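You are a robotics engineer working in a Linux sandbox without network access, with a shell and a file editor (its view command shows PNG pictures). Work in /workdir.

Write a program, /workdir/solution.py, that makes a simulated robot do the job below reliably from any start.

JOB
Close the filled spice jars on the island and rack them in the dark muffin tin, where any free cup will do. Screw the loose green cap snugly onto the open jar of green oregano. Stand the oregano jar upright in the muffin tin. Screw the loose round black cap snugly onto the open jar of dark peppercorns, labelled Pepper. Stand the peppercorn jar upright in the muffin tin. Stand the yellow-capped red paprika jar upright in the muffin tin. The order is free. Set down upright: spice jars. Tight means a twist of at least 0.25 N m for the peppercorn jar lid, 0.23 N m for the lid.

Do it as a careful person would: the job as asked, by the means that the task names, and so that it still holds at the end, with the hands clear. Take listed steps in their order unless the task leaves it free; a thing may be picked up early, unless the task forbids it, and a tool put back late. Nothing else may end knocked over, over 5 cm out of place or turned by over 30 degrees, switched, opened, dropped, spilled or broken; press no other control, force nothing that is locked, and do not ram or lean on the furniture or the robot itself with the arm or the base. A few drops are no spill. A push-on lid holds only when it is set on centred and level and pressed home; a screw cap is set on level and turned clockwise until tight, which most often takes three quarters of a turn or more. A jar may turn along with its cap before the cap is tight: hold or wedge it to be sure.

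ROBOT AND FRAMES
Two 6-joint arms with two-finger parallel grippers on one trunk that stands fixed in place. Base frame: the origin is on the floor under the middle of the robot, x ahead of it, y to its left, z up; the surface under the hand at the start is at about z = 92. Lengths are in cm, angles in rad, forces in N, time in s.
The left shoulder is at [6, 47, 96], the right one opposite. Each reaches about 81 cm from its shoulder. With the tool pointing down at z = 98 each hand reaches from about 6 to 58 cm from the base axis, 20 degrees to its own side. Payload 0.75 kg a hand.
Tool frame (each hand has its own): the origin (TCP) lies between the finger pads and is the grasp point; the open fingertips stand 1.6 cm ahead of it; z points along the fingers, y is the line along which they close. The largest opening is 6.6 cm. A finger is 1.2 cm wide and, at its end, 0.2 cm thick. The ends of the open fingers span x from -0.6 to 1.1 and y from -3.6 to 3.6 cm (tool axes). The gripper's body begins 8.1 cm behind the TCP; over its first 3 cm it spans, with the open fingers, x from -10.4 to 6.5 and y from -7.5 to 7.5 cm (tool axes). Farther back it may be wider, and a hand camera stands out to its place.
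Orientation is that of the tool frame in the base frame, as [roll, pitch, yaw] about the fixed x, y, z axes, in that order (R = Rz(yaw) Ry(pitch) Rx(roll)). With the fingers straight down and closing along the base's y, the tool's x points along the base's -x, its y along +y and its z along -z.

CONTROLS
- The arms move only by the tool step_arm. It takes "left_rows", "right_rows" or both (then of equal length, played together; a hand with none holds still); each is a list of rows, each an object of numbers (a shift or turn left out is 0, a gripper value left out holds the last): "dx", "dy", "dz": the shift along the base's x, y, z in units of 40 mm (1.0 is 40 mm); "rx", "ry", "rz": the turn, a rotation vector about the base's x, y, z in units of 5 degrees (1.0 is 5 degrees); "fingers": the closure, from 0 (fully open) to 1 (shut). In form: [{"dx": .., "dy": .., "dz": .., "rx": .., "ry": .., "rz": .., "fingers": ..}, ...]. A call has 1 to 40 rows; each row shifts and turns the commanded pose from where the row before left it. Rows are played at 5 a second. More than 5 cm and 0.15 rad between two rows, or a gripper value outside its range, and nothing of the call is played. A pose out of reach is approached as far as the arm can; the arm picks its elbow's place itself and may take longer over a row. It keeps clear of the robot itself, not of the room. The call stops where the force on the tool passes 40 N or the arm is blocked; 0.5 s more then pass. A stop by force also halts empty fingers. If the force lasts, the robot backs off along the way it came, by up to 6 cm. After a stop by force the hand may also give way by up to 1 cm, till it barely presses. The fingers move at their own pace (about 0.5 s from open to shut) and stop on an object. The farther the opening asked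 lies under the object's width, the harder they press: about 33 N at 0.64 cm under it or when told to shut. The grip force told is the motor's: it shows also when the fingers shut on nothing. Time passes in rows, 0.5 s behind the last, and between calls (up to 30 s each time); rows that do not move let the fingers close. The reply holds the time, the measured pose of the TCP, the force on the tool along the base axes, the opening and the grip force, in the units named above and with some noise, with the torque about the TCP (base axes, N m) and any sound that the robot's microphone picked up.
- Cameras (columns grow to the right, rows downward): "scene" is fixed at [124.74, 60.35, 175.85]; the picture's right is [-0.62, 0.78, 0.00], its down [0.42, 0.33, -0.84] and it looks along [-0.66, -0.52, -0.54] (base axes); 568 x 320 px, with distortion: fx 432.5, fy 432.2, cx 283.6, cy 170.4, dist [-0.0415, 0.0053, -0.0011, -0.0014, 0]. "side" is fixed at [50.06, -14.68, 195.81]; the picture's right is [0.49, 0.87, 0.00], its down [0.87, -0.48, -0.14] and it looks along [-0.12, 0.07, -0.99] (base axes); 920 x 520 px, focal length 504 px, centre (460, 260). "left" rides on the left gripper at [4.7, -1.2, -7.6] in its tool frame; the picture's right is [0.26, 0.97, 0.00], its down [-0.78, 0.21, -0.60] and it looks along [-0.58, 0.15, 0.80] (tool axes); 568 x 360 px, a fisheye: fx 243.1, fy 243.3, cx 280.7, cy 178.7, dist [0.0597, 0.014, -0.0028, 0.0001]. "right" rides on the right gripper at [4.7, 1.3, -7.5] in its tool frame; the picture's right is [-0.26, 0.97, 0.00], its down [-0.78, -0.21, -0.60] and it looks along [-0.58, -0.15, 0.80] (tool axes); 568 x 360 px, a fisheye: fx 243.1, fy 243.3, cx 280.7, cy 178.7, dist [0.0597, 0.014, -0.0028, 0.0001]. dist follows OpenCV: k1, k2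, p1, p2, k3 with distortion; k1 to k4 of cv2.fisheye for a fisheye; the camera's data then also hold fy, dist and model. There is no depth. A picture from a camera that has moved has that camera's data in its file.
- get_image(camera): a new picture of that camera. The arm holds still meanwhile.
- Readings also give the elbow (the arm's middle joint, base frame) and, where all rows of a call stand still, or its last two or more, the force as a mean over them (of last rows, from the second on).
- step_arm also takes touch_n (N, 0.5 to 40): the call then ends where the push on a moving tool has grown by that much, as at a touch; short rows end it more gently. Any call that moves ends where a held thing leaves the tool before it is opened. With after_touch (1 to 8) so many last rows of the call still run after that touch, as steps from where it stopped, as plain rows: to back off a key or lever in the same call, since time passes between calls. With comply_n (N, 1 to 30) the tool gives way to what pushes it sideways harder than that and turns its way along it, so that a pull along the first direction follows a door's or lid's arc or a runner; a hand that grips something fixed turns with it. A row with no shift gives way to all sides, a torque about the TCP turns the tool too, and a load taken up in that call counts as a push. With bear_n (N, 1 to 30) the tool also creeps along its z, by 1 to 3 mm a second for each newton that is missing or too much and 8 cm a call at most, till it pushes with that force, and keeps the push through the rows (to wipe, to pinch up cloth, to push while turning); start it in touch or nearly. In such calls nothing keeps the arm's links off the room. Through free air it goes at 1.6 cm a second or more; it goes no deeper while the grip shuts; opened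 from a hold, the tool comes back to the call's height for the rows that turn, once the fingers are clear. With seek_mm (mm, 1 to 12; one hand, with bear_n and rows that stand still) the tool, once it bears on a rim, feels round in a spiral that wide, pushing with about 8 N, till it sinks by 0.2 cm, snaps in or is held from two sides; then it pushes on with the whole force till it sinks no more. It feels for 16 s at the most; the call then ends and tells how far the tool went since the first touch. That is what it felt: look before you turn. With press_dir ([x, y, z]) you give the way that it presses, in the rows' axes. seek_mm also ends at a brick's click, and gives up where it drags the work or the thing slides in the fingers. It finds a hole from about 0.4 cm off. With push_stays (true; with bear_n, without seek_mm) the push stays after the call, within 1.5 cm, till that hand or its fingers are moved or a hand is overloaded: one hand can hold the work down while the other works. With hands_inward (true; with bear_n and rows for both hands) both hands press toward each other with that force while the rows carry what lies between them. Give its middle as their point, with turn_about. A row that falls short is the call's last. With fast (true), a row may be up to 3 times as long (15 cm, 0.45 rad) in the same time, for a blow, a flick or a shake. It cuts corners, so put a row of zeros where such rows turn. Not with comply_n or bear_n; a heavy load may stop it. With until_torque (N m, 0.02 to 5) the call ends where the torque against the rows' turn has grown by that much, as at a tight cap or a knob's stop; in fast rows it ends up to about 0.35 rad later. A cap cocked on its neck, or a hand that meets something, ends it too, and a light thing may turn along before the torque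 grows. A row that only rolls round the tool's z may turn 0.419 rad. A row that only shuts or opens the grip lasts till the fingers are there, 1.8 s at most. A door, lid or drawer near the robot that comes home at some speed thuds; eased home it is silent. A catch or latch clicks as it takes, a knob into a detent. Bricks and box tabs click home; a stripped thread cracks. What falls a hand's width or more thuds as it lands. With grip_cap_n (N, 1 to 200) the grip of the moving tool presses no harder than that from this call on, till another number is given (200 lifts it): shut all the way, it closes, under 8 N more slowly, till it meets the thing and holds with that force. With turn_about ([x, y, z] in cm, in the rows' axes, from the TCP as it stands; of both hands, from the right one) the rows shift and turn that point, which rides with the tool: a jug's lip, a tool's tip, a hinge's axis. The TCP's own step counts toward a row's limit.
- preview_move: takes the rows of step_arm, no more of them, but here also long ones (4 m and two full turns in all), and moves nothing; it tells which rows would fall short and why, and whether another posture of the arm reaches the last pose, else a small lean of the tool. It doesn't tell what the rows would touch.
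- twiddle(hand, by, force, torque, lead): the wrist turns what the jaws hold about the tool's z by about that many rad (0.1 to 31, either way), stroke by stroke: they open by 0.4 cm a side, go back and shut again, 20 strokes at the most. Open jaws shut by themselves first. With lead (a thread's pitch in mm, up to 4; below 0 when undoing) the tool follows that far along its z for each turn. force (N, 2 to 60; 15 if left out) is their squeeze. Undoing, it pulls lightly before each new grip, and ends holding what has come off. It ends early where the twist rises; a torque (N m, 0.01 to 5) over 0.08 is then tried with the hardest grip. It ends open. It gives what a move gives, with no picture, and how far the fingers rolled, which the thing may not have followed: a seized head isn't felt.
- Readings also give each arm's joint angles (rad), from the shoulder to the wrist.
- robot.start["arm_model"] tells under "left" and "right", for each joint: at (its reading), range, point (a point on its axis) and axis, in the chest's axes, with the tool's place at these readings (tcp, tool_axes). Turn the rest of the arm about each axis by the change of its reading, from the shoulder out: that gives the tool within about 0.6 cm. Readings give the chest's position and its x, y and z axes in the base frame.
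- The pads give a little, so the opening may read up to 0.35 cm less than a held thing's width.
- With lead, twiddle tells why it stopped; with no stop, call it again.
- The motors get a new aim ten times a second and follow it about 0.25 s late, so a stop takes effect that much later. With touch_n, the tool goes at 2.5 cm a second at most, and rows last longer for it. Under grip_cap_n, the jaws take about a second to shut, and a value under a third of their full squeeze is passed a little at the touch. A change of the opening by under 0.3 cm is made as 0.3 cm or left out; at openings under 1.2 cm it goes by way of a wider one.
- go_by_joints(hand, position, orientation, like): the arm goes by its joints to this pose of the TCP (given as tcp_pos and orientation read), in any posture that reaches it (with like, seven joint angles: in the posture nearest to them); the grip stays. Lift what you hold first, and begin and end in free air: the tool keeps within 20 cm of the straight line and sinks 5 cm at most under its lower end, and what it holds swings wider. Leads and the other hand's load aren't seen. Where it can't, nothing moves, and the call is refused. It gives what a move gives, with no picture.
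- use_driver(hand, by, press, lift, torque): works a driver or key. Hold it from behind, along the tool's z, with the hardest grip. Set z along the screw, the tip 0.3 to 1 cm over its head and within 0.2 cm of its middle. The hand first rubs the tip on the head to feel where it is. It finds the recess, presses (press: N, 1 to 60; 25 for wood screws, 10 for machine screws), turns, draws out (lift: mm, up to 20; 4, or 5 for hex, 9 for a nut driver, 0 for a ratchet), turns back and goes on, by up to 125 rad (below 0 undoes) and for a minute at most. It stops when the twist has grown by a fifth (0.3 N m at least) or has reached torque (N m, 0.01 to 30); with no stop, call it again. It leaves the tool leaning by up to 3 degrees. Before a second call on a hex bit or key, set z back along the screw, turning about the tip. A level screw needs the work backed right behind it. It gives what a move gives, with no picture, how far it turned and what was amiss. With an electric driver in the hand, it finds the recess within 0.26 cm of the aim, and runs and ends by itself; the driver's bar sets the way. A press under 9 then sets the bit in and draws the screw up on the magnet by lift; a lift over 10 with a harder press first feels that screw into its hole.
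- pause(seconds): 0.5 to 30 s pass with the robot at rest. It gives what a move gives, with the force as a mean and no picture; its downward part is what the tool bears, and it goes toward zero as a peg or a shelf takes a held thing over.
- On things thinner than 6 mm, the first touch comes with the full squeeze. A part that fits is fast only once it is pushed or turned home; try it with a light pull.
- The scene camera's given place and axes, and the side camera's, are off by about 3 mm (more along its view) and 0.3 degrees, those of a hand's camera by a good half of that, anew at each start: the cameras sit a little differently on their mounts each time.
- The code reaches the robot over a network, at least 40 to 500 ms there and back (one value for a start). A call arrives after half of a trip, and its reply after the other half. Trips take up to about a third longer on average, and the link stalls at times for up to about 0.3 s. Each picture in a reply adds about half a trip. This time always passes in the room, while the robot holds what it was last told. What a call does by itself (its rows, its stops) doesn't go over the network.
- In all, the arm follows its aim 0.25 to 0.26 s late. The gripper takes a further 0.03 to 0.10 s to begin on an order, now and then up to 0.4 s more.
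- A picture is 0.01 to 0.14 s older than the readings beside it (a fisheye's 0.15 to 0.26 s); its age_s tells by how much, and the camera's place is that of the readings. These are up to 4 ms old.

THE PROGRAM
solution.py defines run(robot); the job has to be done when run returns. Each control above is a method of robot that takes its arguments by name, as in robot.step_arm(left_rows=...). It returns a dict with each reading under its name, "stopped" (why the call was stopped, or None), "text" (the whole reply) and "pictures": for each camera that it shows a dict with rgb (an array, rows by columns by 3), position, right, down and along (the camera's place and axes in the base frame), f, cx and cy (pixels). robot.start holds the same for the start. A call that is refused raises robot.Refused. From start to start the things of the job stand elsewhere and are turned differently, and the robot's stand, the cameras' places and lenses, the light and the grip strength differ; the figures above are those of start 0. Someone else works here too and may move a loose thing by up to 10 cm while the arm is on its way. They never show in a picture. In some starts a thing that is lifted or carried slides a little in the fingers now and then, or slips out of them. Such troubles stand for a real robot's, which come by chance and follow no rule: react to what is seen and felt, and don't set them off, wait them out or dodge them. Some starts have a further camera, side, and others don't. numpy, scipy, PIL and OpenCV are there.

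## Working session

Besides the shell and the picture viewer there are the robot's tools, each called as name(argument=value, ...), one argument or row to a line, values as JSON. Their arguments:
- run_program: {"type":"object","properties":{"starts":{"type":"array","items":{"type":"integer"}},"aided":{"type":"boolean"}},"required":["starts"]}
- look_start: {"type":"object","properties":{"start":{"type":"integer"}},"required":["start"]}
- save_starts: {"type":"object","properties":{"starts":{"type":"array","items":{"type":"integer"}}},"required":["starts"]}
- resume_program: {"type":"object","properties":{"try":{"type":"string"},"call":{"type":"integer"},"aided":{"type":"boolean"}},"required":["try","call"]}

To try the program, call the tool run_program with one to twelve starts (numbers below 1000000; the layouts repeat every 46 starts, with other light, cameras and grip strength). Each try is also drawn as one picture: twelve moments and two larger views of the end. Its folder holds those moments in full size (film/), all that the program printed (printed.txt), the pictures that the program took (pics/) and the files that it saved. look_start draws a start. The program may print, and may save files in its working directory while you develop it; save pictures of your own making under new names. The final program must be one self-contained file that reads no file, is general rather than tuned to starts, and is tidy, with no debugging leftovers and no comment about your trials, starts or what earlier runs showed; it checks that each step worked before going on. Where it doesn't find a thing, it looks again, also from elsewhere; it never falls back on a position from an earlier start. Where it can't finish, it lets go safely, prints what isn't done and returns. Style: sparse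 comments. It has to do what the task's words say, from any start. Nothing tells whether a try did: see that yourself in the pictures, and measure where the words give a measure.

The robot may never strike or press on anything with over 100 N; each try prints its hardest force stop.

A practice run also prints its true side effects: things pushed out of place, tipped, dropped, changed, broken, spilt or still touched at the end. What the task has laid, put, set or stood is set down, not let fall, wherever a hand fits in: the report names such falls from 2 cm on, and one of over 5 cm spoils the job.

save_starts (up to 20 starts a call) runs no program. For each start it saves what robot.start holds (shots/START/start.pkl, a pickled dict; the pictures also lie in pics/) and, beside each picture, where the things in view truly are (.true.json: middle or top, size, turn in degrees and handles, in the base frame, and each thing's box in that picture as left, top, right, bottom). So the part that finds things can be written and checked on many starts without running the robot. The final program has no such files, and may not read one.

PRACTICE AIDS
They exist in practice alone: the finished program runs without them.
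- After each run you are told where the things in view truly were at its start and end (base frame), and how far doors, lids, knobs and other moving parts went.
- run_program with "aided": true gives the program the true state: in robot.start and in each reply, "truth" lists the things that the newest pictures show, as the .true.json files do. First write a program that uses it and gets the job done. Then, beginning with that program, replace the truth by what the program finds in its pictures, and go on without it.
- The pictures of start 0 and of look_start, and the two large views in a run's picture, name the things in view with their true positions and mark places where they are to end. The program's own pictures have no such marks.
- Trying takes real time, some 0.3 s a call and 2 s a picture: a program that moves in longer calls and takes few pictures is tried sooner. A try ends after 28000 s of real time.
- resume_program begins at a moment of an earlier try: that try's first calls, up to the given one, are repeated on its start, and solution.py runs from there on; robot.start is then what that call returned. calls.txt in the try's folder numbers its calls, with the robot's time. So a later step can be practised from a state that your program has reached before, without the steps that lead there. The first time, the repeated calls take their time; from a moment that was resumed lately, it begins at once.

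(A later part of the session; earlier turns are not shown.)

```bash
cd /workdir; cat dev/src/9_job.py
```

```text
# ---------------------------------------------------------------- the job

SNUG = .52  # N m as the wrist reads it, with about 0.1 of its own friction


class Job:
    def __init__(self, robot):
        self.link = Link(robot)
        self.arms = [Arm(self.link, name) for name in ("left", "right")]
        self.world = World(self.arms)
        self.eyes = Eyes(self.link, self.world)
        self.planner = Planner(self.world)

    def check(self, arm, stopped=None):
        if arm.load and arm.opening() < 2 * arm.load.thing.radius - 1.2:
            thing, arm.load = arm.load.thing, None
            raise Moved(f"the {thing.name} slipped out of the {arm.name} hand")
        if stopped:
            raise Trouble(f"the {arm.name} arm was stopped: {stopped}")

    def travel(self, arm, pose, target=None):
        self.check(arm, arm.follow(self.world.route(arm, arm.solve(*pose), target)))

    def approach(self, grip, thing):
        """Comes up to the thing, looking twice on the way, and ends with the open pads around it."""
        arm = grip.arm
        afar = replace(grip, pitch=max(grip.pitch, 55 * DEG))
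        self.travel(arm, afar.pose(thing.grip_point(), 15), thing)
        view = self.eyes.look(arm)
        self.eyes.locate(view, thing)
        self.eyes.check_others(view, thing)
        for _ in range(3):
            self.travel(arm, grip.pose(thing.grip_point(), near_look(thing)), thing)
            if self.eyes.locate(self.eyes.look(arm), thing) < 1:
                break
        else:
            raise Moved(f"the {thing.name} cannot be made out")
        point = thing.grip_point()
        arm.settle(*grip.pose(point, near_look(thing) / 2), within=.3)
        self.check(arm, arm.move(*grip.pose(point), step=1))
        arm.settle(*grip.pose(point))

    def grasp(self, arm, thing):
        if abs(arm.fingers(1) - (2 * thing.radius - .15)) > .6:
            raise Moved(f"the {arm.name} hand missed the {thing.name}")

    def pick(self, grip, thing):
        arm = grip.arm
        self.approach(grip, thing)
        self.grasp(arm, thing)
        p, R = arm.pose()
        foot = thing.foot() - R[:, 1] * ((thing.grip_point() - p) @ R[:, 1])
        arm.load = Load(thing, (foot - p) @ R, UP @ R, arm, grip.pitch)
        self.check(arm, arm.move(*arm.drawn_in(p + LIFT * UP, R), step=1))

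    def upright(self, grip, foot):
        """The pose that stands the held thing on that point."""
        load, R = grip.arm.load, grip.pose(foot)[1]
        R = rot(np.cross(R @ load.axis, UP)) @ R
        return foot - R @ load.foot, R

    def lower(self, arm, p, R):
        """Lowers the tool towards p, and on, till its load bears on something."""
        self.check(arm, arm.move(p + .7 * UP, R, step=.6))
        for _ in range(6):
            z = arm.pose()[0][2]
            self.check(arm, arm.move(at(p, z - .7), R, step=.35))
            if z - arm.pose()[0][2] < .2:
                return
        raise Trouble(f"the {arm.load.thing.name} found no footing")

    def withdraw(self, arm, back, closure=0.0):
        """Opens the hand and draws it back along its fingers."""
        arm.relax()
        arm.fingers(closure)
        arm.load = None
        p, R = arm.pose()
        arm.move(*arm.drawn_in(p - back * R[:, 2] + .5 * UP, R), step=1.2)
        if closure:
            arm.fingers(0)

    def place(self, grip, xy, cup):
        arm, world, thing = grip.arm, self.world, grip.arm.load.thing
        floor, hover = (TABLE, TABLE + 2) if cup is None else (CUP_FLOOR, TIN_TOP + 2)
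        self.travel(arm, self.upright(grip, at(xy, hover)))
        if cup is not None:
            self.eyes.check_tin(arm)
            xy = world.tin.place(CUPS[cup])[:2]
        arm.settle(*self.upright(grip, at(xy, hover)), within=.2)
        self.lower(arm, *self.upright(grip, at(xy, floor)))
        foot = arm.load.placed()[0]
        if foot[2] > floor + 2.2:
            raise Trouble(f"the {thing.name} does not go down")
        thing.xy, thing.base = foot[:2], floor
        if cup is not None:
            thing.cup = cup
        self.withdraw(arm, near_look(thing))

    def carry(self, plan):
        self.pick(plan.take, plan.thing)
        self.place(plan.give, plan.xy, plan.cup)

    def find_mouth(self, grip, jar):
        """Looks into the jar from straight above, past the held cap, and measures both."""
        arm = grip.arm
        for _ in range(3):
            R = grip.pose(jar.foot())[1]
            self.travel(arm, arm.drawn_in(jar.foot() + (jar.height + 6.5) * UP - R @ [3, -1.2 * arm.side, 0], R))
            view = self.eyes.look(arm)
            self.eyes.measure_cap(view, arm.load)
            foot, fit = fit_shape(view.without([arm.load]), jar.mouth, jar.foot())
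            shift = norm(foot[:2] - jar.xy)
            if fit < .25:
                shift = self.eyes.locate(view, jar) + 1
            else:
                jar.xy = foot[:2]
            if self.planner.seat_cost(arm, jar, jar.xy, -1) == np.inf:
                break
            if shift < 1:
                return
        raise Moved(f"the {jar.name} is not where it was")

    def cap(self, arm, jar):
        """Sets the loose cap on the jar's neck and gives it a first half turn."""
        cap, grip = jar.cap, Grip(arm, DOWN, SEAT_TURN)
        self.pick(self.planner.cap_grip(arm, cap), cap)
        for _ in range(4):
            self.find_mouth(grip, jar)
            p, R = self.upright(grip, jar.foot() + jar.height * UP)
            arm.settle(p + UP, R, within=.08, tries=10)
            self.lower(arm, p, R)
            seated = p[2] - arm.pose()[0][2] > .6
            arm.relax()
            if seated:
                break
            self.check(arm, arm.move(p + 2 * UP, R, step=.7))
        else:
            raise Trouble(f"the {cap.name} does not go onto the {jar.name}")
        arm.send([{"rz": -1.5}] * round(FIRST_TURN / DEG / 7.5), bear_n=3, until_torque=.2)
        jar.xy = arm.load.placed()[0][:2]
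        jar.wear_cap(jar.closed_height + .15)
        self.withdraw(arm, 6)

    def tighten(self, arm, jar):
        holder = self.world.other(arm)
        self.approach(Grip(holder, HOLDER_PITCH, 0), jar)
        self.grasp(holder, jar)
        holder.relax()
        self.twist(arm, jar)
        self.withdraw(arm, 7)
        self.rest(arm)
        self.withdraw(holder, 8)

    def twist(self, arm, jar):
        """Turns the cap clockwise, stroke by stroke, till the wrist feels it snug."""
        holder, grip = self.world.other(arm), self.planner.twist_grip(arm, jar.xy)
        self.travel(arm, grip.pose(jar.foot() + jar.height * UP, 6), jar)
        foot, fit = fit_shape(self.eyes.look(arm), jar.top, jar.foot(), reach=1.2)
        if fit < .25:
            raise Moved(f"the {jar.cap.name} is not on the {jar.name}")
        offset = foot[:2] - holder.pose()[0][:2]
        R = replace(grip, turn=grip.turn + STROKE / 2).pose(foot)[1]
        arm.settle(foot + (jar.height + 2.5) * UP, R, within=.25)
        for stroke in range(10):
            top = max(jar.closed_height, jar.height - .1 * stroke)
            arm.settle(at(holder.pose()[0][:2] + offset, jar.base + top + .2) - .1 * R[:, 0], R)
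            self.grasp(arm, jar.cap)
            if arm.send([{"rz": -1}] * round(STROKE / DEG / 5), bear_n=3, until_torque=.3) and self.snug(arm):
                jar.tight, jar.xy = True, holder.pose()[0][:2] + offset
                return jar.wear_cap(jar.closed_height)
            arm.relax()
            arm.fingers(.1)
        raise Trouble(f"the {jar.cap.name} does not come tight")

    def snug(self, arm):
        twists = []
        for _ in range(12):
            arm.send([{"rz": -.4}, {}])
            twists.append(arm.read("moment")[2])
            if len(twists) > 1 and min(twists[-2:]) > SNUG - .06 and np.mean(twists[-2:]) > SNUG:
                return True
        return False

    def rest(self, arm):
        if norm(arm.pose()[0] - arm.rest()[0]) > 4:
            self.check(arm, arm.follow(self.world.route(arm, arm.solve(*arm.rest()), rises=(0, 3, 7))))

    def put_down(self, arm):
        """Sets what the hand holds on the nearest bare place."""
        load = arm.load
        load.thing.xy = load.placed()[0][:2]
        places = [(0, xy, None) for xy in self.planner.spots(load.thing, 2)]
        plan = self.planner.transfer(load.thing, places, [(0, Grip(arm, load.pitch, 0))])
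        if plan is None:
            raise Trouble(f"there is no place for the {load.thing.name}")
        self.place(plan.give, plan.xy, None)

    def clear_hands(self):
        for arm in sorted(self.arms, key=lambda arm: -arm.pose()[0][2]):
            if arm.load:
                arm.relax()
                arm.move(*arm.drawn_in(arm.pose()[0] + 2 * UP, arm.pose()[1]), step=1)
                self.put_down(arm)
            elif arm.pose()[0][2] < TABLE + 17:
                self.withdraw(arm, 7)
            self.rest(arm)

    def step(self):
        action, *args = self.planner.next_step()
        getattr(self, action)(*args)
        for arm in self.arms:
            self.rest(arm)

    def work(self):
        self.eyes.survey()
        setbacks, unsure = 0, False
        while setbacks < 8 and not all(jar.racked for jar in self.world.jars):
            try:
                if unsure:
                    self.clear_hands()
                    self.eyes.search(setbacks)
                    unsure = False
                self.step()
            except Trouble as why:
                print(f"Setback: {why}.")
                setbacks, unsure = setbacks + 1, True


def run(robot):
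    Job(robot).work()
```

```bash
cd /workdir; cat dev/src/6_world.py dev/src/7_plan.py
```

```text
# ---------------------------------------------------------------- free space

OPEN = 6.6


def box(xs, ys, zs):
    return np.array(list(itertools.product(xs, ys, zs)), float)


FINGER = np.vstack([box((-.15 - .25 * d, .9 + .28 * d), (0, .2 + .46 * d), (1.6 - d,)) for d in np.arange(0, 6.6, 1.3)]
                   + [box((-2.5, 2.7), (3.3,), (-7,))])
BODY = np.vstack([box((-2, 2), np.linspace(-7.6, 7.6, 7), (-7.8, -10.5)), box((4.3, 6.3), (-2.3, 2.3), (-7.6, -9.8)),
                  *[box((x,), (-2.1, 2.1), (z,)) for x, z in ((-10.2, -9.7), (-11.3, -12), (-6.3, -11.4), (-7.5, -14.2))]])


@dataclass
class Load:
    """A held thing, with its foot and its axis in the tool frame."""
    thing: Thing
    foot: np.ndarray
    axis: np.ndarray
    arm: Arm
    pitch: float

    def placed(self):
        """Its foot and its axes in the base frame."""
        p, R = self.arm.pose()
        across = unit(np.cross(self.axis, [1, 0, 0]) if abs(self.axis[0]) < .9 else np.cross(self.axis, UP))
        return p + R @ self.foot, R @ np.column_stack([np.cross(across, self.axis), across, self.axis])

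    def corners(self):
        foot, axes = self.placed()
        return foot + (self.thing.corners() - self.thing.foot()) @ axes.T


def arm_points(arm, q, opening):
    """Points that cover the hand, the forearm and the load, each with a level and an upright radius."""
    elbow, wrist, p, R = arm.chain(q)
    finger = FINGER + [0, opening / 2, 0]
    hand = p + np.vstack([finger, finger * [1, -1, 1], BODY]) @ R.T
    tube = np.vstack([np.linspace(p - 11.5 * R[:, 2], wrist, 4), np.linspace(wrist, elbow, 9)[1:]])
    parts = [np.c_[hand, np.zeros((len(hand), 2))], np.c_[tube, np.full((len(tube), 2), 3.3)]]
    if arm.load:
        axis = p + np.linspace(arm.load.foot, arm.load.foot + arm.load.axis * arm.load.thing.height, 3) @ R.T
        parts.append(np.c_[axis, np.tile([arm.load.thing.radius, 0], (3, 1))])
    return np.vstack(parts)


class Counter:
    """The counter top as the views show it: how much room there is at each place, and what else stands on it."""

    def __init__(self, views, tin, things=()):
        self.grid = grid = Grid((12, -90), (100, 90), 1)
        points = grid.plane(TABLE)
        gap = tin.distance(points)
        total, weight, known = 0, 0, gap < 4
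        for view in views:
            if view.colours:
                uv, ray = view.project(points), view.pos - points
                seen = view.without([tin, *things]).sees(uv)
                w = seen * unit(ray)[..., 2] ** 2 * np.minimum(1, 60 / norm(ray))
                total, weight = total + w * sample(view.colours["counter"], uv), weight + w
        for thing in things:
            known |= norm(grid.xy - thing.xy) < 6
        bare = ndimage.binary_opening(known | (total > .55 * weight) & (weight > .05), iterations=2)
        labels = ndimage.label(bare)[0]
        bare = labels == grid.lookup(labels, tin.xy)
        top = cv2.fillConvexPoly(np.zeros(bare.shape, np.uint8), cv2.convexHull(cv2.findNonZero(bare.astype(np.uint8))), 1)
        self.inside = ndimage.distance_transform_edt(top)
        foreign = ndimage.binary_opening(~bare & (self.inside > 4) & (weight > .3), iterations=3)
        self.foreign = ndimage.distance_transform_edt(~foreign) if foreign.any() else np.full(bare.shape, 99.)
        self.room = ndimage.distance_transform_edt(ndimage.binary_closing(bare, iterations=2))
        self.points = points[bare & ~known][::3]


class World:
    """What is known of the scene, and the room that it leaves the arms."""

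    def __init__(self, arms):
        self.arms, self.tin, self.counter = arms, None, None
        self.jars, self.caps = make_things()

    def loads(self):
        return [arm.load for arm in self.arms if arm.load]

    def loose(self):
        """The things that belong on the counter for now."""
        held = [load.thing for load in self.loads()]
        things = [jar for jar in self.jars if not jar.racked] + [jar.cap for jar in self.jars if not jar.capped]
        return [thing for thing in things if thing not in held]

    def standing(self):
        return [thing for thing in self.loose() if thing.xy is not None] + [jar for jar in self.jars if jar.racked]

    def clearance(self, arm, q, target=None, skip=(), opening=OPEN):
        """Smallest gap between the arm and the scene; the open fingers may come closer to their target."""
        points = arm_points(arm, q, opening)
        wide, low = points[:, 3], points[:, 2] - points[:, 4]
        gaps = [low - TABLE + 1.2, np.maximum(self.tin.distance(points) - wide, low - TIN_TOP + .6),
                np.maximum(self.counter.grid.lookup(self.counter.foreign, points) - wide + 1, low - TABLE - 14)]
        for thing in self.standing():
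            if thing not in skip:
                level = norm(points[:, :2] - thing.xy) - wide - thing.radius + .8 * (thing is target)
                gaps.append(np.maximum(level, low - thing.base - thing.height))
        return np.min(gaps)

    def path_gaps(self, arm, path, target):
        other = self.other(arm)
        theirs = arm_points(other, other.joints(), other.opening())
        gaps = []
        for q in path:
            ours = arm_points(arm, q, arm.opening())
            between = distance.cdist(ours[:, :3], theirs[:, :3]) - ours[:, 3:4] - theirs[:, 3]
            gaps.append(min(between.min(), self.clearance(arm, q, target, opening=arm.opening())))
        return np.array(gaps)

    def move_tin(self, tin):
        self.tin = tin
        for jar in self.jars:
            if jar.racked:
                jar.xy = tin.place(CUPS[jar.cup])[:2]

    def other(self, arm):
        return self.arms[arm is self.arms[0]]

    def route(self, arm, goal, target=None, rises=(None, 0, 3, 7, 12)):
        """A free way to these joint angles: straight if possible, else around things, else over them."""
        start, best = arm.joints(), (.2, None)
        for rise, bulge in itertools.product(rises, (0, -7, 7, -14)):
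            path = arm.sweep(start, goal, rise, bulge)
            if not all(arm.allows(q, .12) for q in path[1:]) or abs(np.diff(path, axis=0))[1:].max(initial=0) > .6:
                continue
            gaps = self.path_gaps(arm, path, target)
            steps = np.arange(len(path))
            wanted = np.minimum(2.6, np.minimum(gaps[0] - .3 + .5 * steps, gaps[-1] - .3 + .5 * steps[::-1]))
            if np.all(gaps >= wanted):
                return path
            best = max(best, (np.min(gaps[gaps < wanted]), path), key=lambda pair: pair[0])
        if best[1] is None:
            raise Trouble(f"no free way for the {arm.name} arm")
        return best[1]


# ---------------------------------------------------------------- planning

PAD = np.array([.25, 0, 0])  # where a held thing's axis crosses the pads, in the tool frame
HOLDER_PITCH = 10 * DEG  # of the hand that steadies a jar
STROKE = 90 * DEG
SEAT_TURN, FIRST_TURN = 145 * DEG, 190 * DEG  # how the hand is turned as it sets a cap on, and how far it then turns it
LIFT = 3.0


@dataclass(frozen=True)
class Grip:
    arm: Arm
    pitch: float
    turn: float  # of the fingers' heading, from the arm's own

    def pose(self, point, back=0.0):
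        """The tool's pose with its pads on the point, or that far back from it."""
        R = aim(self.arm.heading(point) + self.turn, self.pitch)
        p = point - R @ (PAD + back * UP)
        return self.arm.drawn_in(p, R) if back else (p, R)


@dataclass(frozen=True)
class Transfer:
    thing: Thing
    take: Grip
    give: Grip
    xy: np.ndarray
    cup: int
    cost: float


def near_look(thing):
    return 8.5 if isinstance(thing, Jar) else 5.5


class Planner:
    """Chooses hands, grips and places. A cost of infinity means that it cannot be done."""

    def __init__(self, world):
        self.world = world

    def pose_cost(self, arm, poses, target, skip, spare):
        cost = 0
        for pose in poses:
            q = arm.solve(*pose)
            if not arm.allows(q, -.03 * spare) or abs(q[3]) > min(1.05, 2 * abs(q[4]) + .05):
                return np.inf
            gap = self.world.clearance(arm, q, target, skip)
            if gap < .8 + .4 * spare:
                return np.inf
            cost = max(cost, 2 * max(0, 2.4 - gap) + 8 * max(0, .9 - q[2]) + 3 * max(0, q[2] - 2.5) + .7 * abs(q[3]))
        return cost

    def grip_cost(self, grip, thing, foot, spare=1, skip=()):
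        """Cost of holding the thing at that place, of coming and going, and of lifting it from there."""
        point, near = foot + thing.grip_height * UP, near_look(thing)
        lift = 0 if thing in self.world.caps else LIFT + (TIN_TOP - TABLE - 1) * (foot[2] > TABLE)
        poses = [grip.pose(point), grip.pose(point + lift * UP), grip.pose(point, near / 2), grip.pose(point, near)]
        if norm(poses[2][0] - poses[0][0] + near / 2 * poses[0][1][:, 2]) * abs(np.sin(grip.turn)) > .7:
            return np.inf
        return self.pose_cost(grip.arm, poses, None, [thing, *skip], spare) + .4 * abs(grip.turn)

    def best_grip(self, arm, pitch, thing, foot, spare=1, skip=()):
        best = np.inf, None
        widest = 140 if pitch > 70 * DEG else 40
        for turn in sorted(np.arange(-widest, widest + 1, 20) * DEG, key=abs):
            if best[0] > .4 * abs(turn):
                grip = Grip(arm, pitch, turn)
                best = min(best, (self.grip_cost(grip, thing, foot, spare, skip), grip), key=lambda pair: pair[0])
        return best

    def ways_to_take(self, thing):
        pitches = (90, 75, 60, 48, 36, 26) if isinstance(thing, Jar) else (90, 78, 66, 54)
        for arm, pitch in itertools.product(self.world.arms, pitches):
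            if arm.reach(thing.xy) < 80:
                cost, grip = self.best_grip(arm, pitch * DEG, thing, thing.foot(), 0)
                if grip:
                    yield cost + abs(pitch - (60 if isinstance(thing, Jar) else 90)) / 40, grip

    def transfer(self, thing, places, takes=None):
        """The cheapest carry to one of the places, each given as (cost, xy, cup)."""
        takes, best = list(self.ways_to_take(thing)) if takes is None else takes, None
        options = sorted(((a + b + (norm(xy - thing.xy) / 10 if cup is None else 0), take, xy, cup)
                          for (a, take), (b, xy, cup) in itertools.product(takes, places)), key=lambda option: option[0])
        for cost, take, xy, cup in options:
            if best and best.cost <= cost:
                break
            if take.arm.reach(xy) < 60 + 20 * np.cos(take.pitch):
                more, give = self.best_grip(take.arm, take.pitch, thing, at(xy, TABLE if cup is None else CUP_FLOOR))
                if give and (not best or cost + more < best.cost):
                    best = Transfer(thing, take, give, xy, cup, cost + more)
        return best

    def spots(self, thing, cell=3):
        """Bare places on the counter for this thing."""
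        world = self.world
        xy = world.counter.grid.xy[::cell, ::cell].reshape(-1, 2)
        good = (world.counter.grid.lookup(world.counter.room, xy) >= 5.5) & (world.tin.distance(xy) > 5)
        good &= xy[:, 0] < world.tin.x
        for other in world.standing():
            if other is not thing:
                good &= norm(xy - other.xy) > 7.5
        return xy[good]

    def free_cups(self):
        """The empty cups as places; those that would block others from the arms cost more."""
        cups = self.world.tin.place(CUPS)[:, :2]
        taken = [jar.cup for jar in self.world.jars if jar.racked]
        free = [k for k in range(len(cups)) if k not in taken]
        reach = np.min([arm.reach(cups) for arm in self.world.arms], 0)
        return [((len(taken) < 2) * max(0, 72 - reach[k]) / 8, cups[k], k) for k in free if reach[k] < 79]

    def to_tin(self, jar):
        """The next carry that brings the jar into the tin, or to where the other hand can do so."""
        cups = self.free_cups()
        best = self.transfer(jar, cups)
        if best and best.cost < 6:
            return best
        home, takes, relays = jar.xy, list(self.ways_to_take(jar)), []
        spots = self.spots(jar, 4)
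        for arm in self.world.arms:
            ease = abs(arm.reach(spots) - 55) / 10 + norm(spots - home) / 12
            for xy in spots[np.argsort(ease)[:6]]:
                jar.xy = xy
                onward = self.transfer(jar, cups, [way for way in self.ways_to_take(jar) if way[1].arm is arm])
                jar.xy = home
                if onward:
                    relays.append((onward.cost + 3, xy, None))
        relay = self.transfer(jar, relays, takes)
        return min(filter(None, (best, relay)), key=lambda plan: plan.cost, default=None)

    def twist_grip(self, arm, xy):
        """The screwing hand at mid-stroke, with its narrow side to the steadying hand."""
        return Grip(arm, DOWN, wrap(self.world.other(arm).heading(xy) - arm.heading(xy)))

    def station_cost(self, arm, jar, xy, spare):
        """Cost of closing the jar at xy with this arm from above and the other one from the side."""
        holder, middle = self.world.other(arm), self.twist_grip(arm, xy)
        if not (26 < arm.reach(xy) < 49.2 - spare and 40 < holder.reach(xy) < 78 - spare):
            return np.inf
        hold, top = at(xy, TABLE + jar.grip_height), at(xy, TABLE + jar.closed_height + .3)
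        side = [Grip(holder, HOLDER_PITCH, 0).pose(hold, back) for back in (0, 4, 8)]
        above = [replace(middle, turn=middle.turn + k * STROKE / 2).pose(top) for k in (-1, 0, 1)]
        cost = self.pose_cost(holder, side, None, [jar, jar.cap], spare)
        return cost + self.pose_cost(arm, above, None, [jar], spare) if cost < np.inf else cost

    def seat_cost(self, arm, jar, xy, spare):
        """Cost of capping the jar at xy with this arm, and of tightening it there or elsewhere."""
        if not 26 < arm.reach(xy) < 50.5 - spare:
            return np.inf
        top = at(xy, TABLE + jar.closed_height + .6)
        poses = [Grip(arm, DOWN, SEAT_TURN - turn).pose(top) for turn in np.linspace(0, FIRST_TURN, 5)]
        cost = self.pose_cost(arm, poses, None, [jar, jar.cap], spare)
        return cost + min(7, *(self.station_cost(either, jar, xy, spare) for either in self.world.arms))

    def to_close(self, jar):
        """For the next step in closing the jar: its cost, the screwing arm, and the carry that comes first, if any."""
        best, takes = (np.inf, None, None), list(self.ways_to_take(jar))
        cost_at, toll = (self.station_cost, 4) if jar.capped else (self.seat_cost, 8)
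        for arm in self.world.arms:
            fetch = 0 if jar.capped or self.cap_grip(arm, jar.cap) else 3 + max(0, arm.reach(jar.cap.xy) - 55) / 5
            best = min(best, (cost_at(arm, jar, jar.xy, 0) + fetch, arm, None), key=lambda option: option[0])
            if best[0] > toll + fetch:
                spots = sorted(self.spots(jar, 2), key=lambda xy: norm(xy - jar.xy))
                places = ((cost_at(arm, jar, xy, 1.5), xy, None) for xy in spots)
                plan = self.transfer(jar, list(itertools.islice((p for p in places if p[0] < np.inf), 40)), takes)
                if plan:
                    best = min(best, (plan.cost + toll + fetch, arm, plan), key=lambda option: option[0])
        return best

    def cap_grip(self, arm, cap):
        return self.best_grip(arm, DOWN, cap, cap.foot(), 0)[1]

    def within_reach(self, arm, cap):
        """A carry that brings the cap to where this arm can take it from above, or else nearer to there."""
        spots = sorted(self.spots(cap, 2), key=lambda xy: norm(xy - cap.xy))
        near = (xy for xy in spots if arm.reach(xy) < 54 and self.best_grip(arm, DOWN, cap, at(xy, TABLE))[1])
        places = [(abs(arm.reach(xy) - 48) / 6, xy, None) for xy in itertools.islice(near, 15)]
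        nearer = [(arm.reach(xy) / 3, xy, None) for xy in spots if arm.reach(xy) < arm.reach(cap.xy) - 4]
        return self.transfer(cap, places) or self.transfer(cap, nearer)

    def make_room(self, jar):
        """A carry that takes the nearest other thing away from a jar for which there is no plan."""
        others = [t for t in self.world.standing() if t is not jar and t.base == TABLE]
        for other in sorted(others, key=lambda thing: norm(thing.xy - jar.xy)):
            places = [(max(0, 25 - norm(xy - jar.xy)) / 2, xy, None) for xy in self.spots(other) if norm(xy - other.xy) > 6]
            plan = self.transfer(other, places)
            if plan:
                return plan
        return None

    def next_step(self):
        """What to do now: ("carry", transfer), ("cap", arm, jar) or ("tighten", arm, jar)."""
        todo = [jar for jar in self.world.jars if not jar.racked and jar.xy is not None]
        for jar in todo:
            plan = jar.tight and self.to_tin(jar)
            if plan:
                return "carry", plan
        options = [(*self.to_close(jar), jar) for jar in todo if not jar.tight and (jar.capped or jar.cap.xy is not None)]
        for cost, arm, plan, jar in sorted(options, key=lambda option: option[0] - 4 * option[3].capped):
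            if arm is None:
                continue
            if plan:
                return "carry", plan
            if jar.capped:
                return "tighten", arm, jar
            if self.cap_grip(arm, jar.cap):
                return "cap", arm, jar
            plan = self.within_reach(arm, jar.cap)
            if plan:
                return "carry", plan
        for jar in todo:
            plan = self.make_room(jar)
            if plan:
                return "carry", plan
        raise Trouble("no way was found to go on")
```

```bash
cd /workdir; cat dev/src/8_eyes.py dev/src/5_things.py
```

```text
# ---------------------------------------------------------------- looking

SURVEY = ((60, 0), (35, 0), (65, 80), (90, 0), (65, -80))  # pitches and rolls of the hand, in degrees


class Moved(Trouble):
    """Something is no longer where the plan had it."""


class Eyes:
    def __init__(self, link, world):
        self.link, self.world = link, world
        arms, pictures = {arm.name: arm for arm in world.arms}, link.last["pictures"]
        self.cameras = {name: Camera(name, arms.get(name)) for name in pictures}
        self.lens = {arm: View(pictures[arm.name], self.cameras[arm.name]) for arm in world.arms}

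    def picture(self, name):
        view = View(self.link.call("get_image", camera=name)["pictures"][name], self.cameras[name])
        for arm in self.world.arms:
            if arm is not view.camera.arm:
                view.hide_arm(arm)
        if self.world.counter:
            classify(view, self.world.counter.points, self.world.standing() + self.world.loads())
        return view

    def look(self, arm):
        self.link.call("pause", seconds=.5)
        return self.picture(arm.name)

    def overview(self):
        return [self.picture(name) for name, camera in self.cameras.items() if not camera.arm]

    def look_from_above(self, arm, points, pitch, roll=0):
        """A picture from well above the counter, from where the hand's camera sees these points best."""
        lens, best = self.lens[arm], (-1, None)
        room = cv2.distanceTransform(1 - lens.hidden, cv2.DIST_L2, 3)
        for turn, radius, z in itertools.product(np.arange(-30, 31, 10) * DEG, range(26, 64, 6), (113, 117, 122, 128)):
            heading = arm.heading(points.mean(0)) + turn
            q = arm.solve(arm.polar(heading, radius, z), aim(heading, pitch * DEG, roll * DEG))
            if arm.allows(q) and q[2] > .8 and arm_points(arm, q, OPEN)[:, 2].min() > TABLE + 18:
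                pos, R = lens.placed(lens.camera.errors, q)
                size = np.sqrt(pos[2] - points[:, 2]) / norm(points - pos) ** 1.5
                score = np.minimum(sample(room, lens.project(points, pos, R)), 25) @ size
                best = max(best, (score, q), key=lambda pair: pair[0])
        arm.follow(arm.sweep(arm.joints(), best[1]))
        return self.look(arm)

    def first_tin(self, fixed):
        tin, score = search_tin(fixed)
        for arm in self.world.arms:
            if score < .55:
                view = self.look_from_above(arm, Tin(62, 0, 90 * DEG).edges()[0], 50)
                tin, score = max((tin, score), search_tin([view], blur=1.6), key=lambda pair: pair[1])
                arm.park()
        return tin

    def survey(self):
        """Finds the tin, calibrates all cameras and both arms on it, and maps the counter."""
        world, matches = self.world, []
        for arm in world.arms:
            arm.park()
        views = self.overview()
        tin = self.first_tin(views)
        for arm in world.arms:
            own = []
            for pitch, roll in SURVEY:
                views.append(self.look_from_above(arm, tin.edges()[0], pitch, roll))
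                match = match_tin(views[-1], tin, turn_to_tin(views[-1], tin))
                if match:
                    own.append((views[-1], match))
                    calibrate(own, tin)
            arm.park()
            if len(own) < 3:
                raise Trouble("the muffin tin was not found")
            matches += own
        for _ in range(2):
            tin = calibrate(matches, tin)[0]
            for view in views:
                view.recalibrate()
            matches = [(view, match) for view in views if (match := match_tin(view, tin, view.R))]
        world.tin = tin
        points = Grid(tin.xy - 30, tin.xy + 30, 1).plane(TABLE).reshape(-1, 3)
        for view in views:
            classify(view, points[abs(tin.distance(points) - 6) < 4], [tin])
        world.counter = Counter(views, tin)
        views += self.scan()
        self.find(views)
        world.counter = Counter(views, tin, world.standing())

    def scan(self, places=((20, 80), (-5, 65))):
        """Pictures of the strip of counter between the robot and the tin."""
        views, tin = [], self.world.tin
        for arm in self.world.arms:
            for middle, pitch in places:
                points = Grid((tin.x - 33, -16), (tin.x - 14, 17), 3).plane(TABLE + 3).reshape(-1, 3)
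                views.append(self.look_from_above(arm, points + [0, arm.side * middle, 0], pitch))
            arm.park()
        return views

    def search(self, attempt):
        """Finds the tin and all loose things anew, from other places at each attempt."""
        world = self.world
        views = self.overview() + self.scan((((25, 75), (0, 70)), ((35, 60), (12, 90), (-15, 55)))[attempt % 2])
        bare = [view.without([jar for jar in world.jars if jar.racked]) for view in views]
        if not any(refit_tin(view, world.tin) for view in bare):
            tin = search_tin(bare, world.tin.xy - 36, world.tin.xy + 36)[0]
            tin.yaw += np.pi * round((world.tin.yaw - tin.yaw) / np.pi)
            world.move_tin(next(filter(None, (refit_tin(view, tin) for view in bare[::-1])), world.tin))
        self.find(views)

    def find(self, views):
        """Places all loose things where the views show their colours and their edges."""
        world, grid = self.world, Grid((20, -80), (85, 80), .6)
        allowed = (world.counter.grid.lookup(world.counter.inside, grid.xy) > 1.5) & (world.tin.distance(grid.xy) > 1.5)
        paprika, oregano, pepper = world.jars
        things = [t for t in (paprika, oregano, oregano.cap, pepper, pepper.cap) if t in world.loose()]
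        for thing in things:
            thing.xy = None
        for thing in things:
            votes, best = vote(views, thing, grid, world.tin, world.standing())[0] * allowed, (.05, None)
            for other in world.standing():
                votes[norm(grid.xy - other.xy) < 3.5] = 0
            for _ in range(3):
                xy, score = grid.best(votes)
                votes[norm(grid.xy - xy) < 4] = 0
                if score > .25:
                    near = sorted(views, key=lambda view: norm(view.pos - at(xy, TABLE)))
                    fits = sorted(itertools.islice(filter(None, (self.examine(view, thing, xy) for view in near)), 5),
                                  key=lambda pair: -pair[0])
                    if fits:
                        quality = score * np.mean([fit for fit, _ in fits[:3]])
                        best = max(best, (quality, fits[0][1]), key=lambda pair: pair[0])
            thing.xy = best[1]

    def clear_view(self, view, thing, xy):
        """The view without whatever stands before the thing."""
        nearer = [t for t in self.world.standing() if t is not thing and norm(t.xy - view.pos[:2]) < norm(xy - view.pos[:2])]
        return view.without(nearer + self.world.loads())

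    def examine(self, view, thing, xy):
        """How well the thing fits near xy and where exactly, or None if the view cannot tell."""
        view = self.clear_view(view, thing, xy)
        if shows(view, thing, at(xy, thing.base)) is None:
            return None
        foot, fit = fit_shape(view, thing.shape, at(xy, thing.base))
        return fit * (shows(view, thing, foot) or 0), foot[:2]

    def check_others(self, view, target):
        for thing in self.world.loose():
            if thing is not target and thing.xy is not None and norm(thing.xy - view.pos[:2]) < 30:
                clear = self.clear_view(view, thing, thing.xy)
                shades = [shows(clear, thing, thing.foot() + shift) for shift in circle(5)]
                if None not in shades and max(shades) < .15:
                    raise Moved(f"the {thing.name} is not where it was")

    def check_tin(self, arm):
        """Corrects the tin's place from the hand's camera, or at least makes sure that it is still there."""
        world = self.world
        covering = world.standing() + world.loads()
        tin = refit_tin(self.look(arm).without(covering), world.tin)
        if tin:
            return world.move_tin(tin)
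        for view in self.overview():
            tin = refit_tin(view.without(covering), world.tin)
            if tin and norm(tin.xy - world.tin.xy) < 1.2:
                return
        raise Moved("the muffin tin is not where it was")

    def locate(self, view, thing):
        """Corrects the thing's place from a close view. Returns by how much."""
        others = [t for t in self.world.standing() if t is not thing]
        grid = Grid(thing.xy - 12, thing.xy + 12, .4)
        votes = vote([view], thing, grid, self.world.tin, others + self.world.loads())[0]
        best = .13, None
        for trust, xy in ((1.25, thing.xy), (1, grid.best(votes)[0])):
            fit, xy = self.examine(view, thing, xy) or (0, xy)
            if all(norm(xy - other.xy) > 2.5 for other in others):
                best = max(best, (trust * fit, xy), key=lambda pair: pair[0])
        if best[1] is None:
            raise Moved(f"the {thing.name} is not where it was")
        shift, ray = best[1] - thing.xy, thing.grip_point() - view.pos
        depth = shift @ unit(ray[:2])
        if -unit(ray)[2] < .35 and abs(depth) < 2.5:  # a level view says little about distance
            shift -= depth * unit(ray[:2])
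        thing.xy = thing.xy + shift
        return norm(shift)

    def measure_cap(self, view, load):
        """Corrects where the cap sits between the fingers."""
        foot, axes = load.placed()
        p, R = load.arm.pose()
        foot, fit = fit_shape(view, load.thing.shape, foot, axes, R.T[:2], .6)
        load.foot = (foot - p) @ R
        return fit


# ---------------------------------------------------------------- jars and caps

FAR, ALL, NEAR = -1, 0, 1
CAP_RADIUS = 1.95
# Mixes of log RGB that are low on a thing of that colour and high around it.
CHANNELS = {"green": (1.2, -1.2, 0), "yellow": (0, -1, 1), "olive": (1.5, -2.5, 1), "red": (-1, 1, 0),
            "grey": (.33, .34, .33), "dark": (.14, .14, .14)}


@dataclass(frozen=True)
class Ring:
    """A level, round edge, of which the far half, the near half or all is seen from above."""
    channel: str
    radius: float
    height: float
    half: int
    lighter: int = 1  # outside or inside
    tube: float = 0  # radius of its cross-section

    def edge(self, eye):
        out, flip = circle(36), 1 if self.half == NEAR or eye[2] > self.height else -1
        out = out[flip * self.half * (out @ eye - self.radius) >= 0]
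        points, tangents = out * self.radius + self.height * UP, np.cross(UP, out)
        lighter = flip * self.lighter * unit(np.cross(tangents, eye - points))
        return points + self.tube * lighter, tangents, lighter


@dataclass(frozen=True)
class Flanks:
    """The two sides of a cylinder."""
    channel: str
    radius: float
    low: float
    high: float

    def edge(self, eye):
        gap = norm(eye[:2])
        heights = np.arange(self.low, self.high, .35 / np.clip(2 * gap / norm(eye), .1, 1))[:99 * (gap > 1.5 * self.radius)]
        angles = np.arctan2(eye[1], eye[0]) + np.array([-1, 1]) * np.arccos(min(1, self.radius / gap))
        out = np.repeat(np.c_[np.cos(angles), np.sin(angles), 0 * angles], len(heights), 0)
        return out * self.radius + np.tile(heights, 2)[:, None] * UP, UP + 0 * out, out


def cap_shape(colour, low, high):
    radius = 1.94 if colour == "dark" else 1.87
    return Ring(colour, radius, high - .08, FAR), Ring(colour, radius, low, NEAR), Flanks(colour, radius, low + .2, high - .2)


def spice_shape(colour):
    """Label, foot and sides of a short jar that is filled with a coloured spice."""
    return (Ring(colour, 2.15, 5.78, NEAR), Ring("grey", 2.15, 5.78, NEAR), Ring(colour, 2.05, .1, NEAR),
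            Flanks(colour, 2.1, 5.8, 7.4), Flanks("grey", 2.15, 5.8, 7.4))


@dataclass(eq=False)
class Thing:
    name: str
    radius: float
    height: float
    grip_height: float
    marks: tuple  # colours along its axis: (colour, height)
    top: tuple  # edges
    body: tuple = ()
    xy: np.ndarray = None
    base: float = TABLE

    @property
    def shape(self):
        return self.body + self.top

    def foot(self):
        return at(self.xy, self.base)

    def grip_point(self):
        return at(self.xy, self.base + self.grip_height)

    def corners(self):
        ring = 1.1 * self.radius * circle(8)
        return self.foot() + np.vstack([ring, ring + self.height * UP])


@dataclass(eq=False)
class Jar(Thing):
    cap: Thing = None
    closed_height: float = 0
    mouth: tuple = ()  # its edges as seen from straight above
    capped: bool = False
    tight: bool = False
    cup: int = None

    @property
    def racked(self):
        return self.cup is not None

    def wear_cap(self, height):
        colour = self.cap.top[0].channel
        self.capped, self.height = True, height
        self.top, self.marks = cap_shape(colour, height - self.cap.height, height), ((colour, height - .7),)


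def make_things():
    green = Thing("green cap", CAP_RADIUS, 1.8, 2.1, (("green", 1.2),), cap_shape("green", 0, 1.8))
    black = Thing("black cap", CAP_RADIUS, 2.2, 2.3, (("dark", 1.4),), cap_shape("dark", 0, 2.2))
    paprika = Jar("paprika jar", 2.15, 10.3, 6.2, (("yellow", 9.7), ("warm", 7)), cap_shape("yellow", 8.45, 10.3),
                  spice_shape("red"), capped=True, tight=True)
    oregano = Jar("oregano jar", 2.15, 10.0, 6.2, (("olive", 5), ("olive", 6.2)),
                  (Flanks("grey", 1.72, 8.6, 9.8), Ring("grey", 1.42, 10, ALL, -1)), spice_shape("olive"),
                  cap=green, closed_height=10.3, mouth=(Ring("olive", 1.33, 8.1, ALL), Ring("grey", 1.33, 8.1, ALL)))
    outside, inside = Ring("dark", 1.8, 10.05, ALL, 1, .14), Ring("dark", 1.8, 10.05, ALL, -1, .14)
    pepper = Jar("peppercorn jar", 2.3, 12.3, 6.6, (("dark", 6.5), ("dark", 7.5)), (outside, inside),
                 (Flanks("dark", 2.03, 6.5, 7.6),), cap=black, closed_height=12.55,
                 mouth=(outside, replace(inside, half=FAR), Ring("dark", 2.05, 7.5, NEAR)))
    return [paprika, oregano, pepper], [green, black]


def ramp(x, low, high):
    return np.clip((x - low) / (high - low), 0, 1)


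def classify(view, counter_points, covering):
    """Soft colour classes of a picture, judged against the counter's own colour there."""
    uv = view.project(counter_points)
    seen = view.without(covering).sees(uv)
    if seen.sum() >= 40:
        near = np.argsort(norm(counter_points[seen] - view.pos))[:max(200, seen.sum() // 2)]
        shades = sample(view.log, uv[seen][near])
        view.camera.counter_shade = np.median(shades[shades[:, 1] >= np.median(shades[:, 1])], 0)
    if view.camera.counter_shade is None:
        return
    rel = cv2.GaussianBlur(view.log, (0, 0), .6) - view.camera.counter_shade
    u, v, light = rel[..., 0] - rel[..., 1], rel[..., 2] - rel[..., 1], rel[..., 1]
    green, red = ramp(-u, .18, .33), ramp(u, .27, .45)
    yellow = ramp(-v, .4, .7) * ramp(u, .03, .1) * ramp(light, -.85, -.55)
    olive = ramp(-v, .1, .28) * ramp(-u, 0, .06) * (1 - green)
    view.colours = {"green": green, "yellow": yellow, "warm": np.maximum(red, yellow), "olive": olive,
                    "dark": ramp(-light, .6, 1) * (1 - red) * (1 - green) * (1 - olive),
                    "counter": ramp(light, -.6, -.35) * ramp(-abs(u), -.1, -.06) * ramp(-abs(v), -.3, -.2)}


def vote(views, thing, grid, tin, others):
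    """For each cell, how well the views show the thing's colours there, and the weight of those that can tell."""
    total, weight = 0, 0
    for view in views:
        if view.colours is None:
            continue
        for colour, height in thing.marks:
            points = grid.plane(thing.base + height)
            uv = view.project(points)
            seen = view.without([*others, tin] if colour == "dark" else others).sees(uv).astype(np.float32)
            shade = sample(view.colours[colour], uv)
            across = unit(np.cross(UP, points - view.pos))
            beside = [sample(view.colours[colour], view.project(points + side * 3.3 * across)) for side in (-1, 1)]
            inner = cv2.GaussianBlur(shade, (0, 0), .6 / grid.cell)
            w = cv2.erode(seen, np.ones((3, 3))) * np.minimum(1, 60 / norm(points - view.pos))
            total, weight = total + w * inner * (1 - beside[0]) * (1 - beside[1]), weight + w
    return total / (weight + .3), weight / len(thing.marks)


def shows(view, thing, foot):
    """How well the view shows the thing's colours at that place, or None if it cannot tell."""
    points = np.vstack([foot + height * UP + .6 * circle(6) for _, height in thing.marks])
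    uv = view.project(points)
    if view.colours is None or view.sees(uv).mean() < .7:
        return None
    shades = [sample(view.colours[colour], part) for (colour, _), part in zip(thing.marks, uv.reshape(-1, 6, 2))]
    return float(np.mean(shades))


def fit_shape(view, shape, foot, axes=np.eye(3), ways=np.eye(3)[:2], reach=2.1):
    """Shifts the shape along the two ways onto the picture's edges. Returns its foot and the fit from 0 to 1."""
    images = {part.channel: view.log @ np.array(CHANNELS[part.channel], np.float32) for part in shape}
    pixel = norm(foot - view.pos) / view.focal[0]
    for span, step, blur in ((reach, .15, max(1.2, .1 / pixel)), (.3, .05, 1), (.06, .015, 1)):
        fields = {channel: slopes(image, blur, .05 / blur) for channel, image in images.items()}
        line = np.arange(-span, span + 1e-6, step)
        shifts = np.array(list(itertools.product(line, line))) @ ways
        total, count, whole = 0, 0, 0
        for part in shape:
            points, tangents, lighter = (v @ axes.T for v in part.edge((view.pos - foot) @ axes))
            if len(points):
                normal = view.outline(foot + points, tangents, lighter)[1]
                uv = view.project(foot + points + shifts[:, None])
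                seen = view.sees(uv)
                total += ((sample(fields[part.channel], uv) * normal).sum(2) * seen).sum(1)
                count, whole = count + seen.sum(1), whole + len(points)
        scores = total / np.maximum(count, .7 * whole)
        foot = foot + shifts[scores.argmax()]
    return foot, float(scores.max())
```

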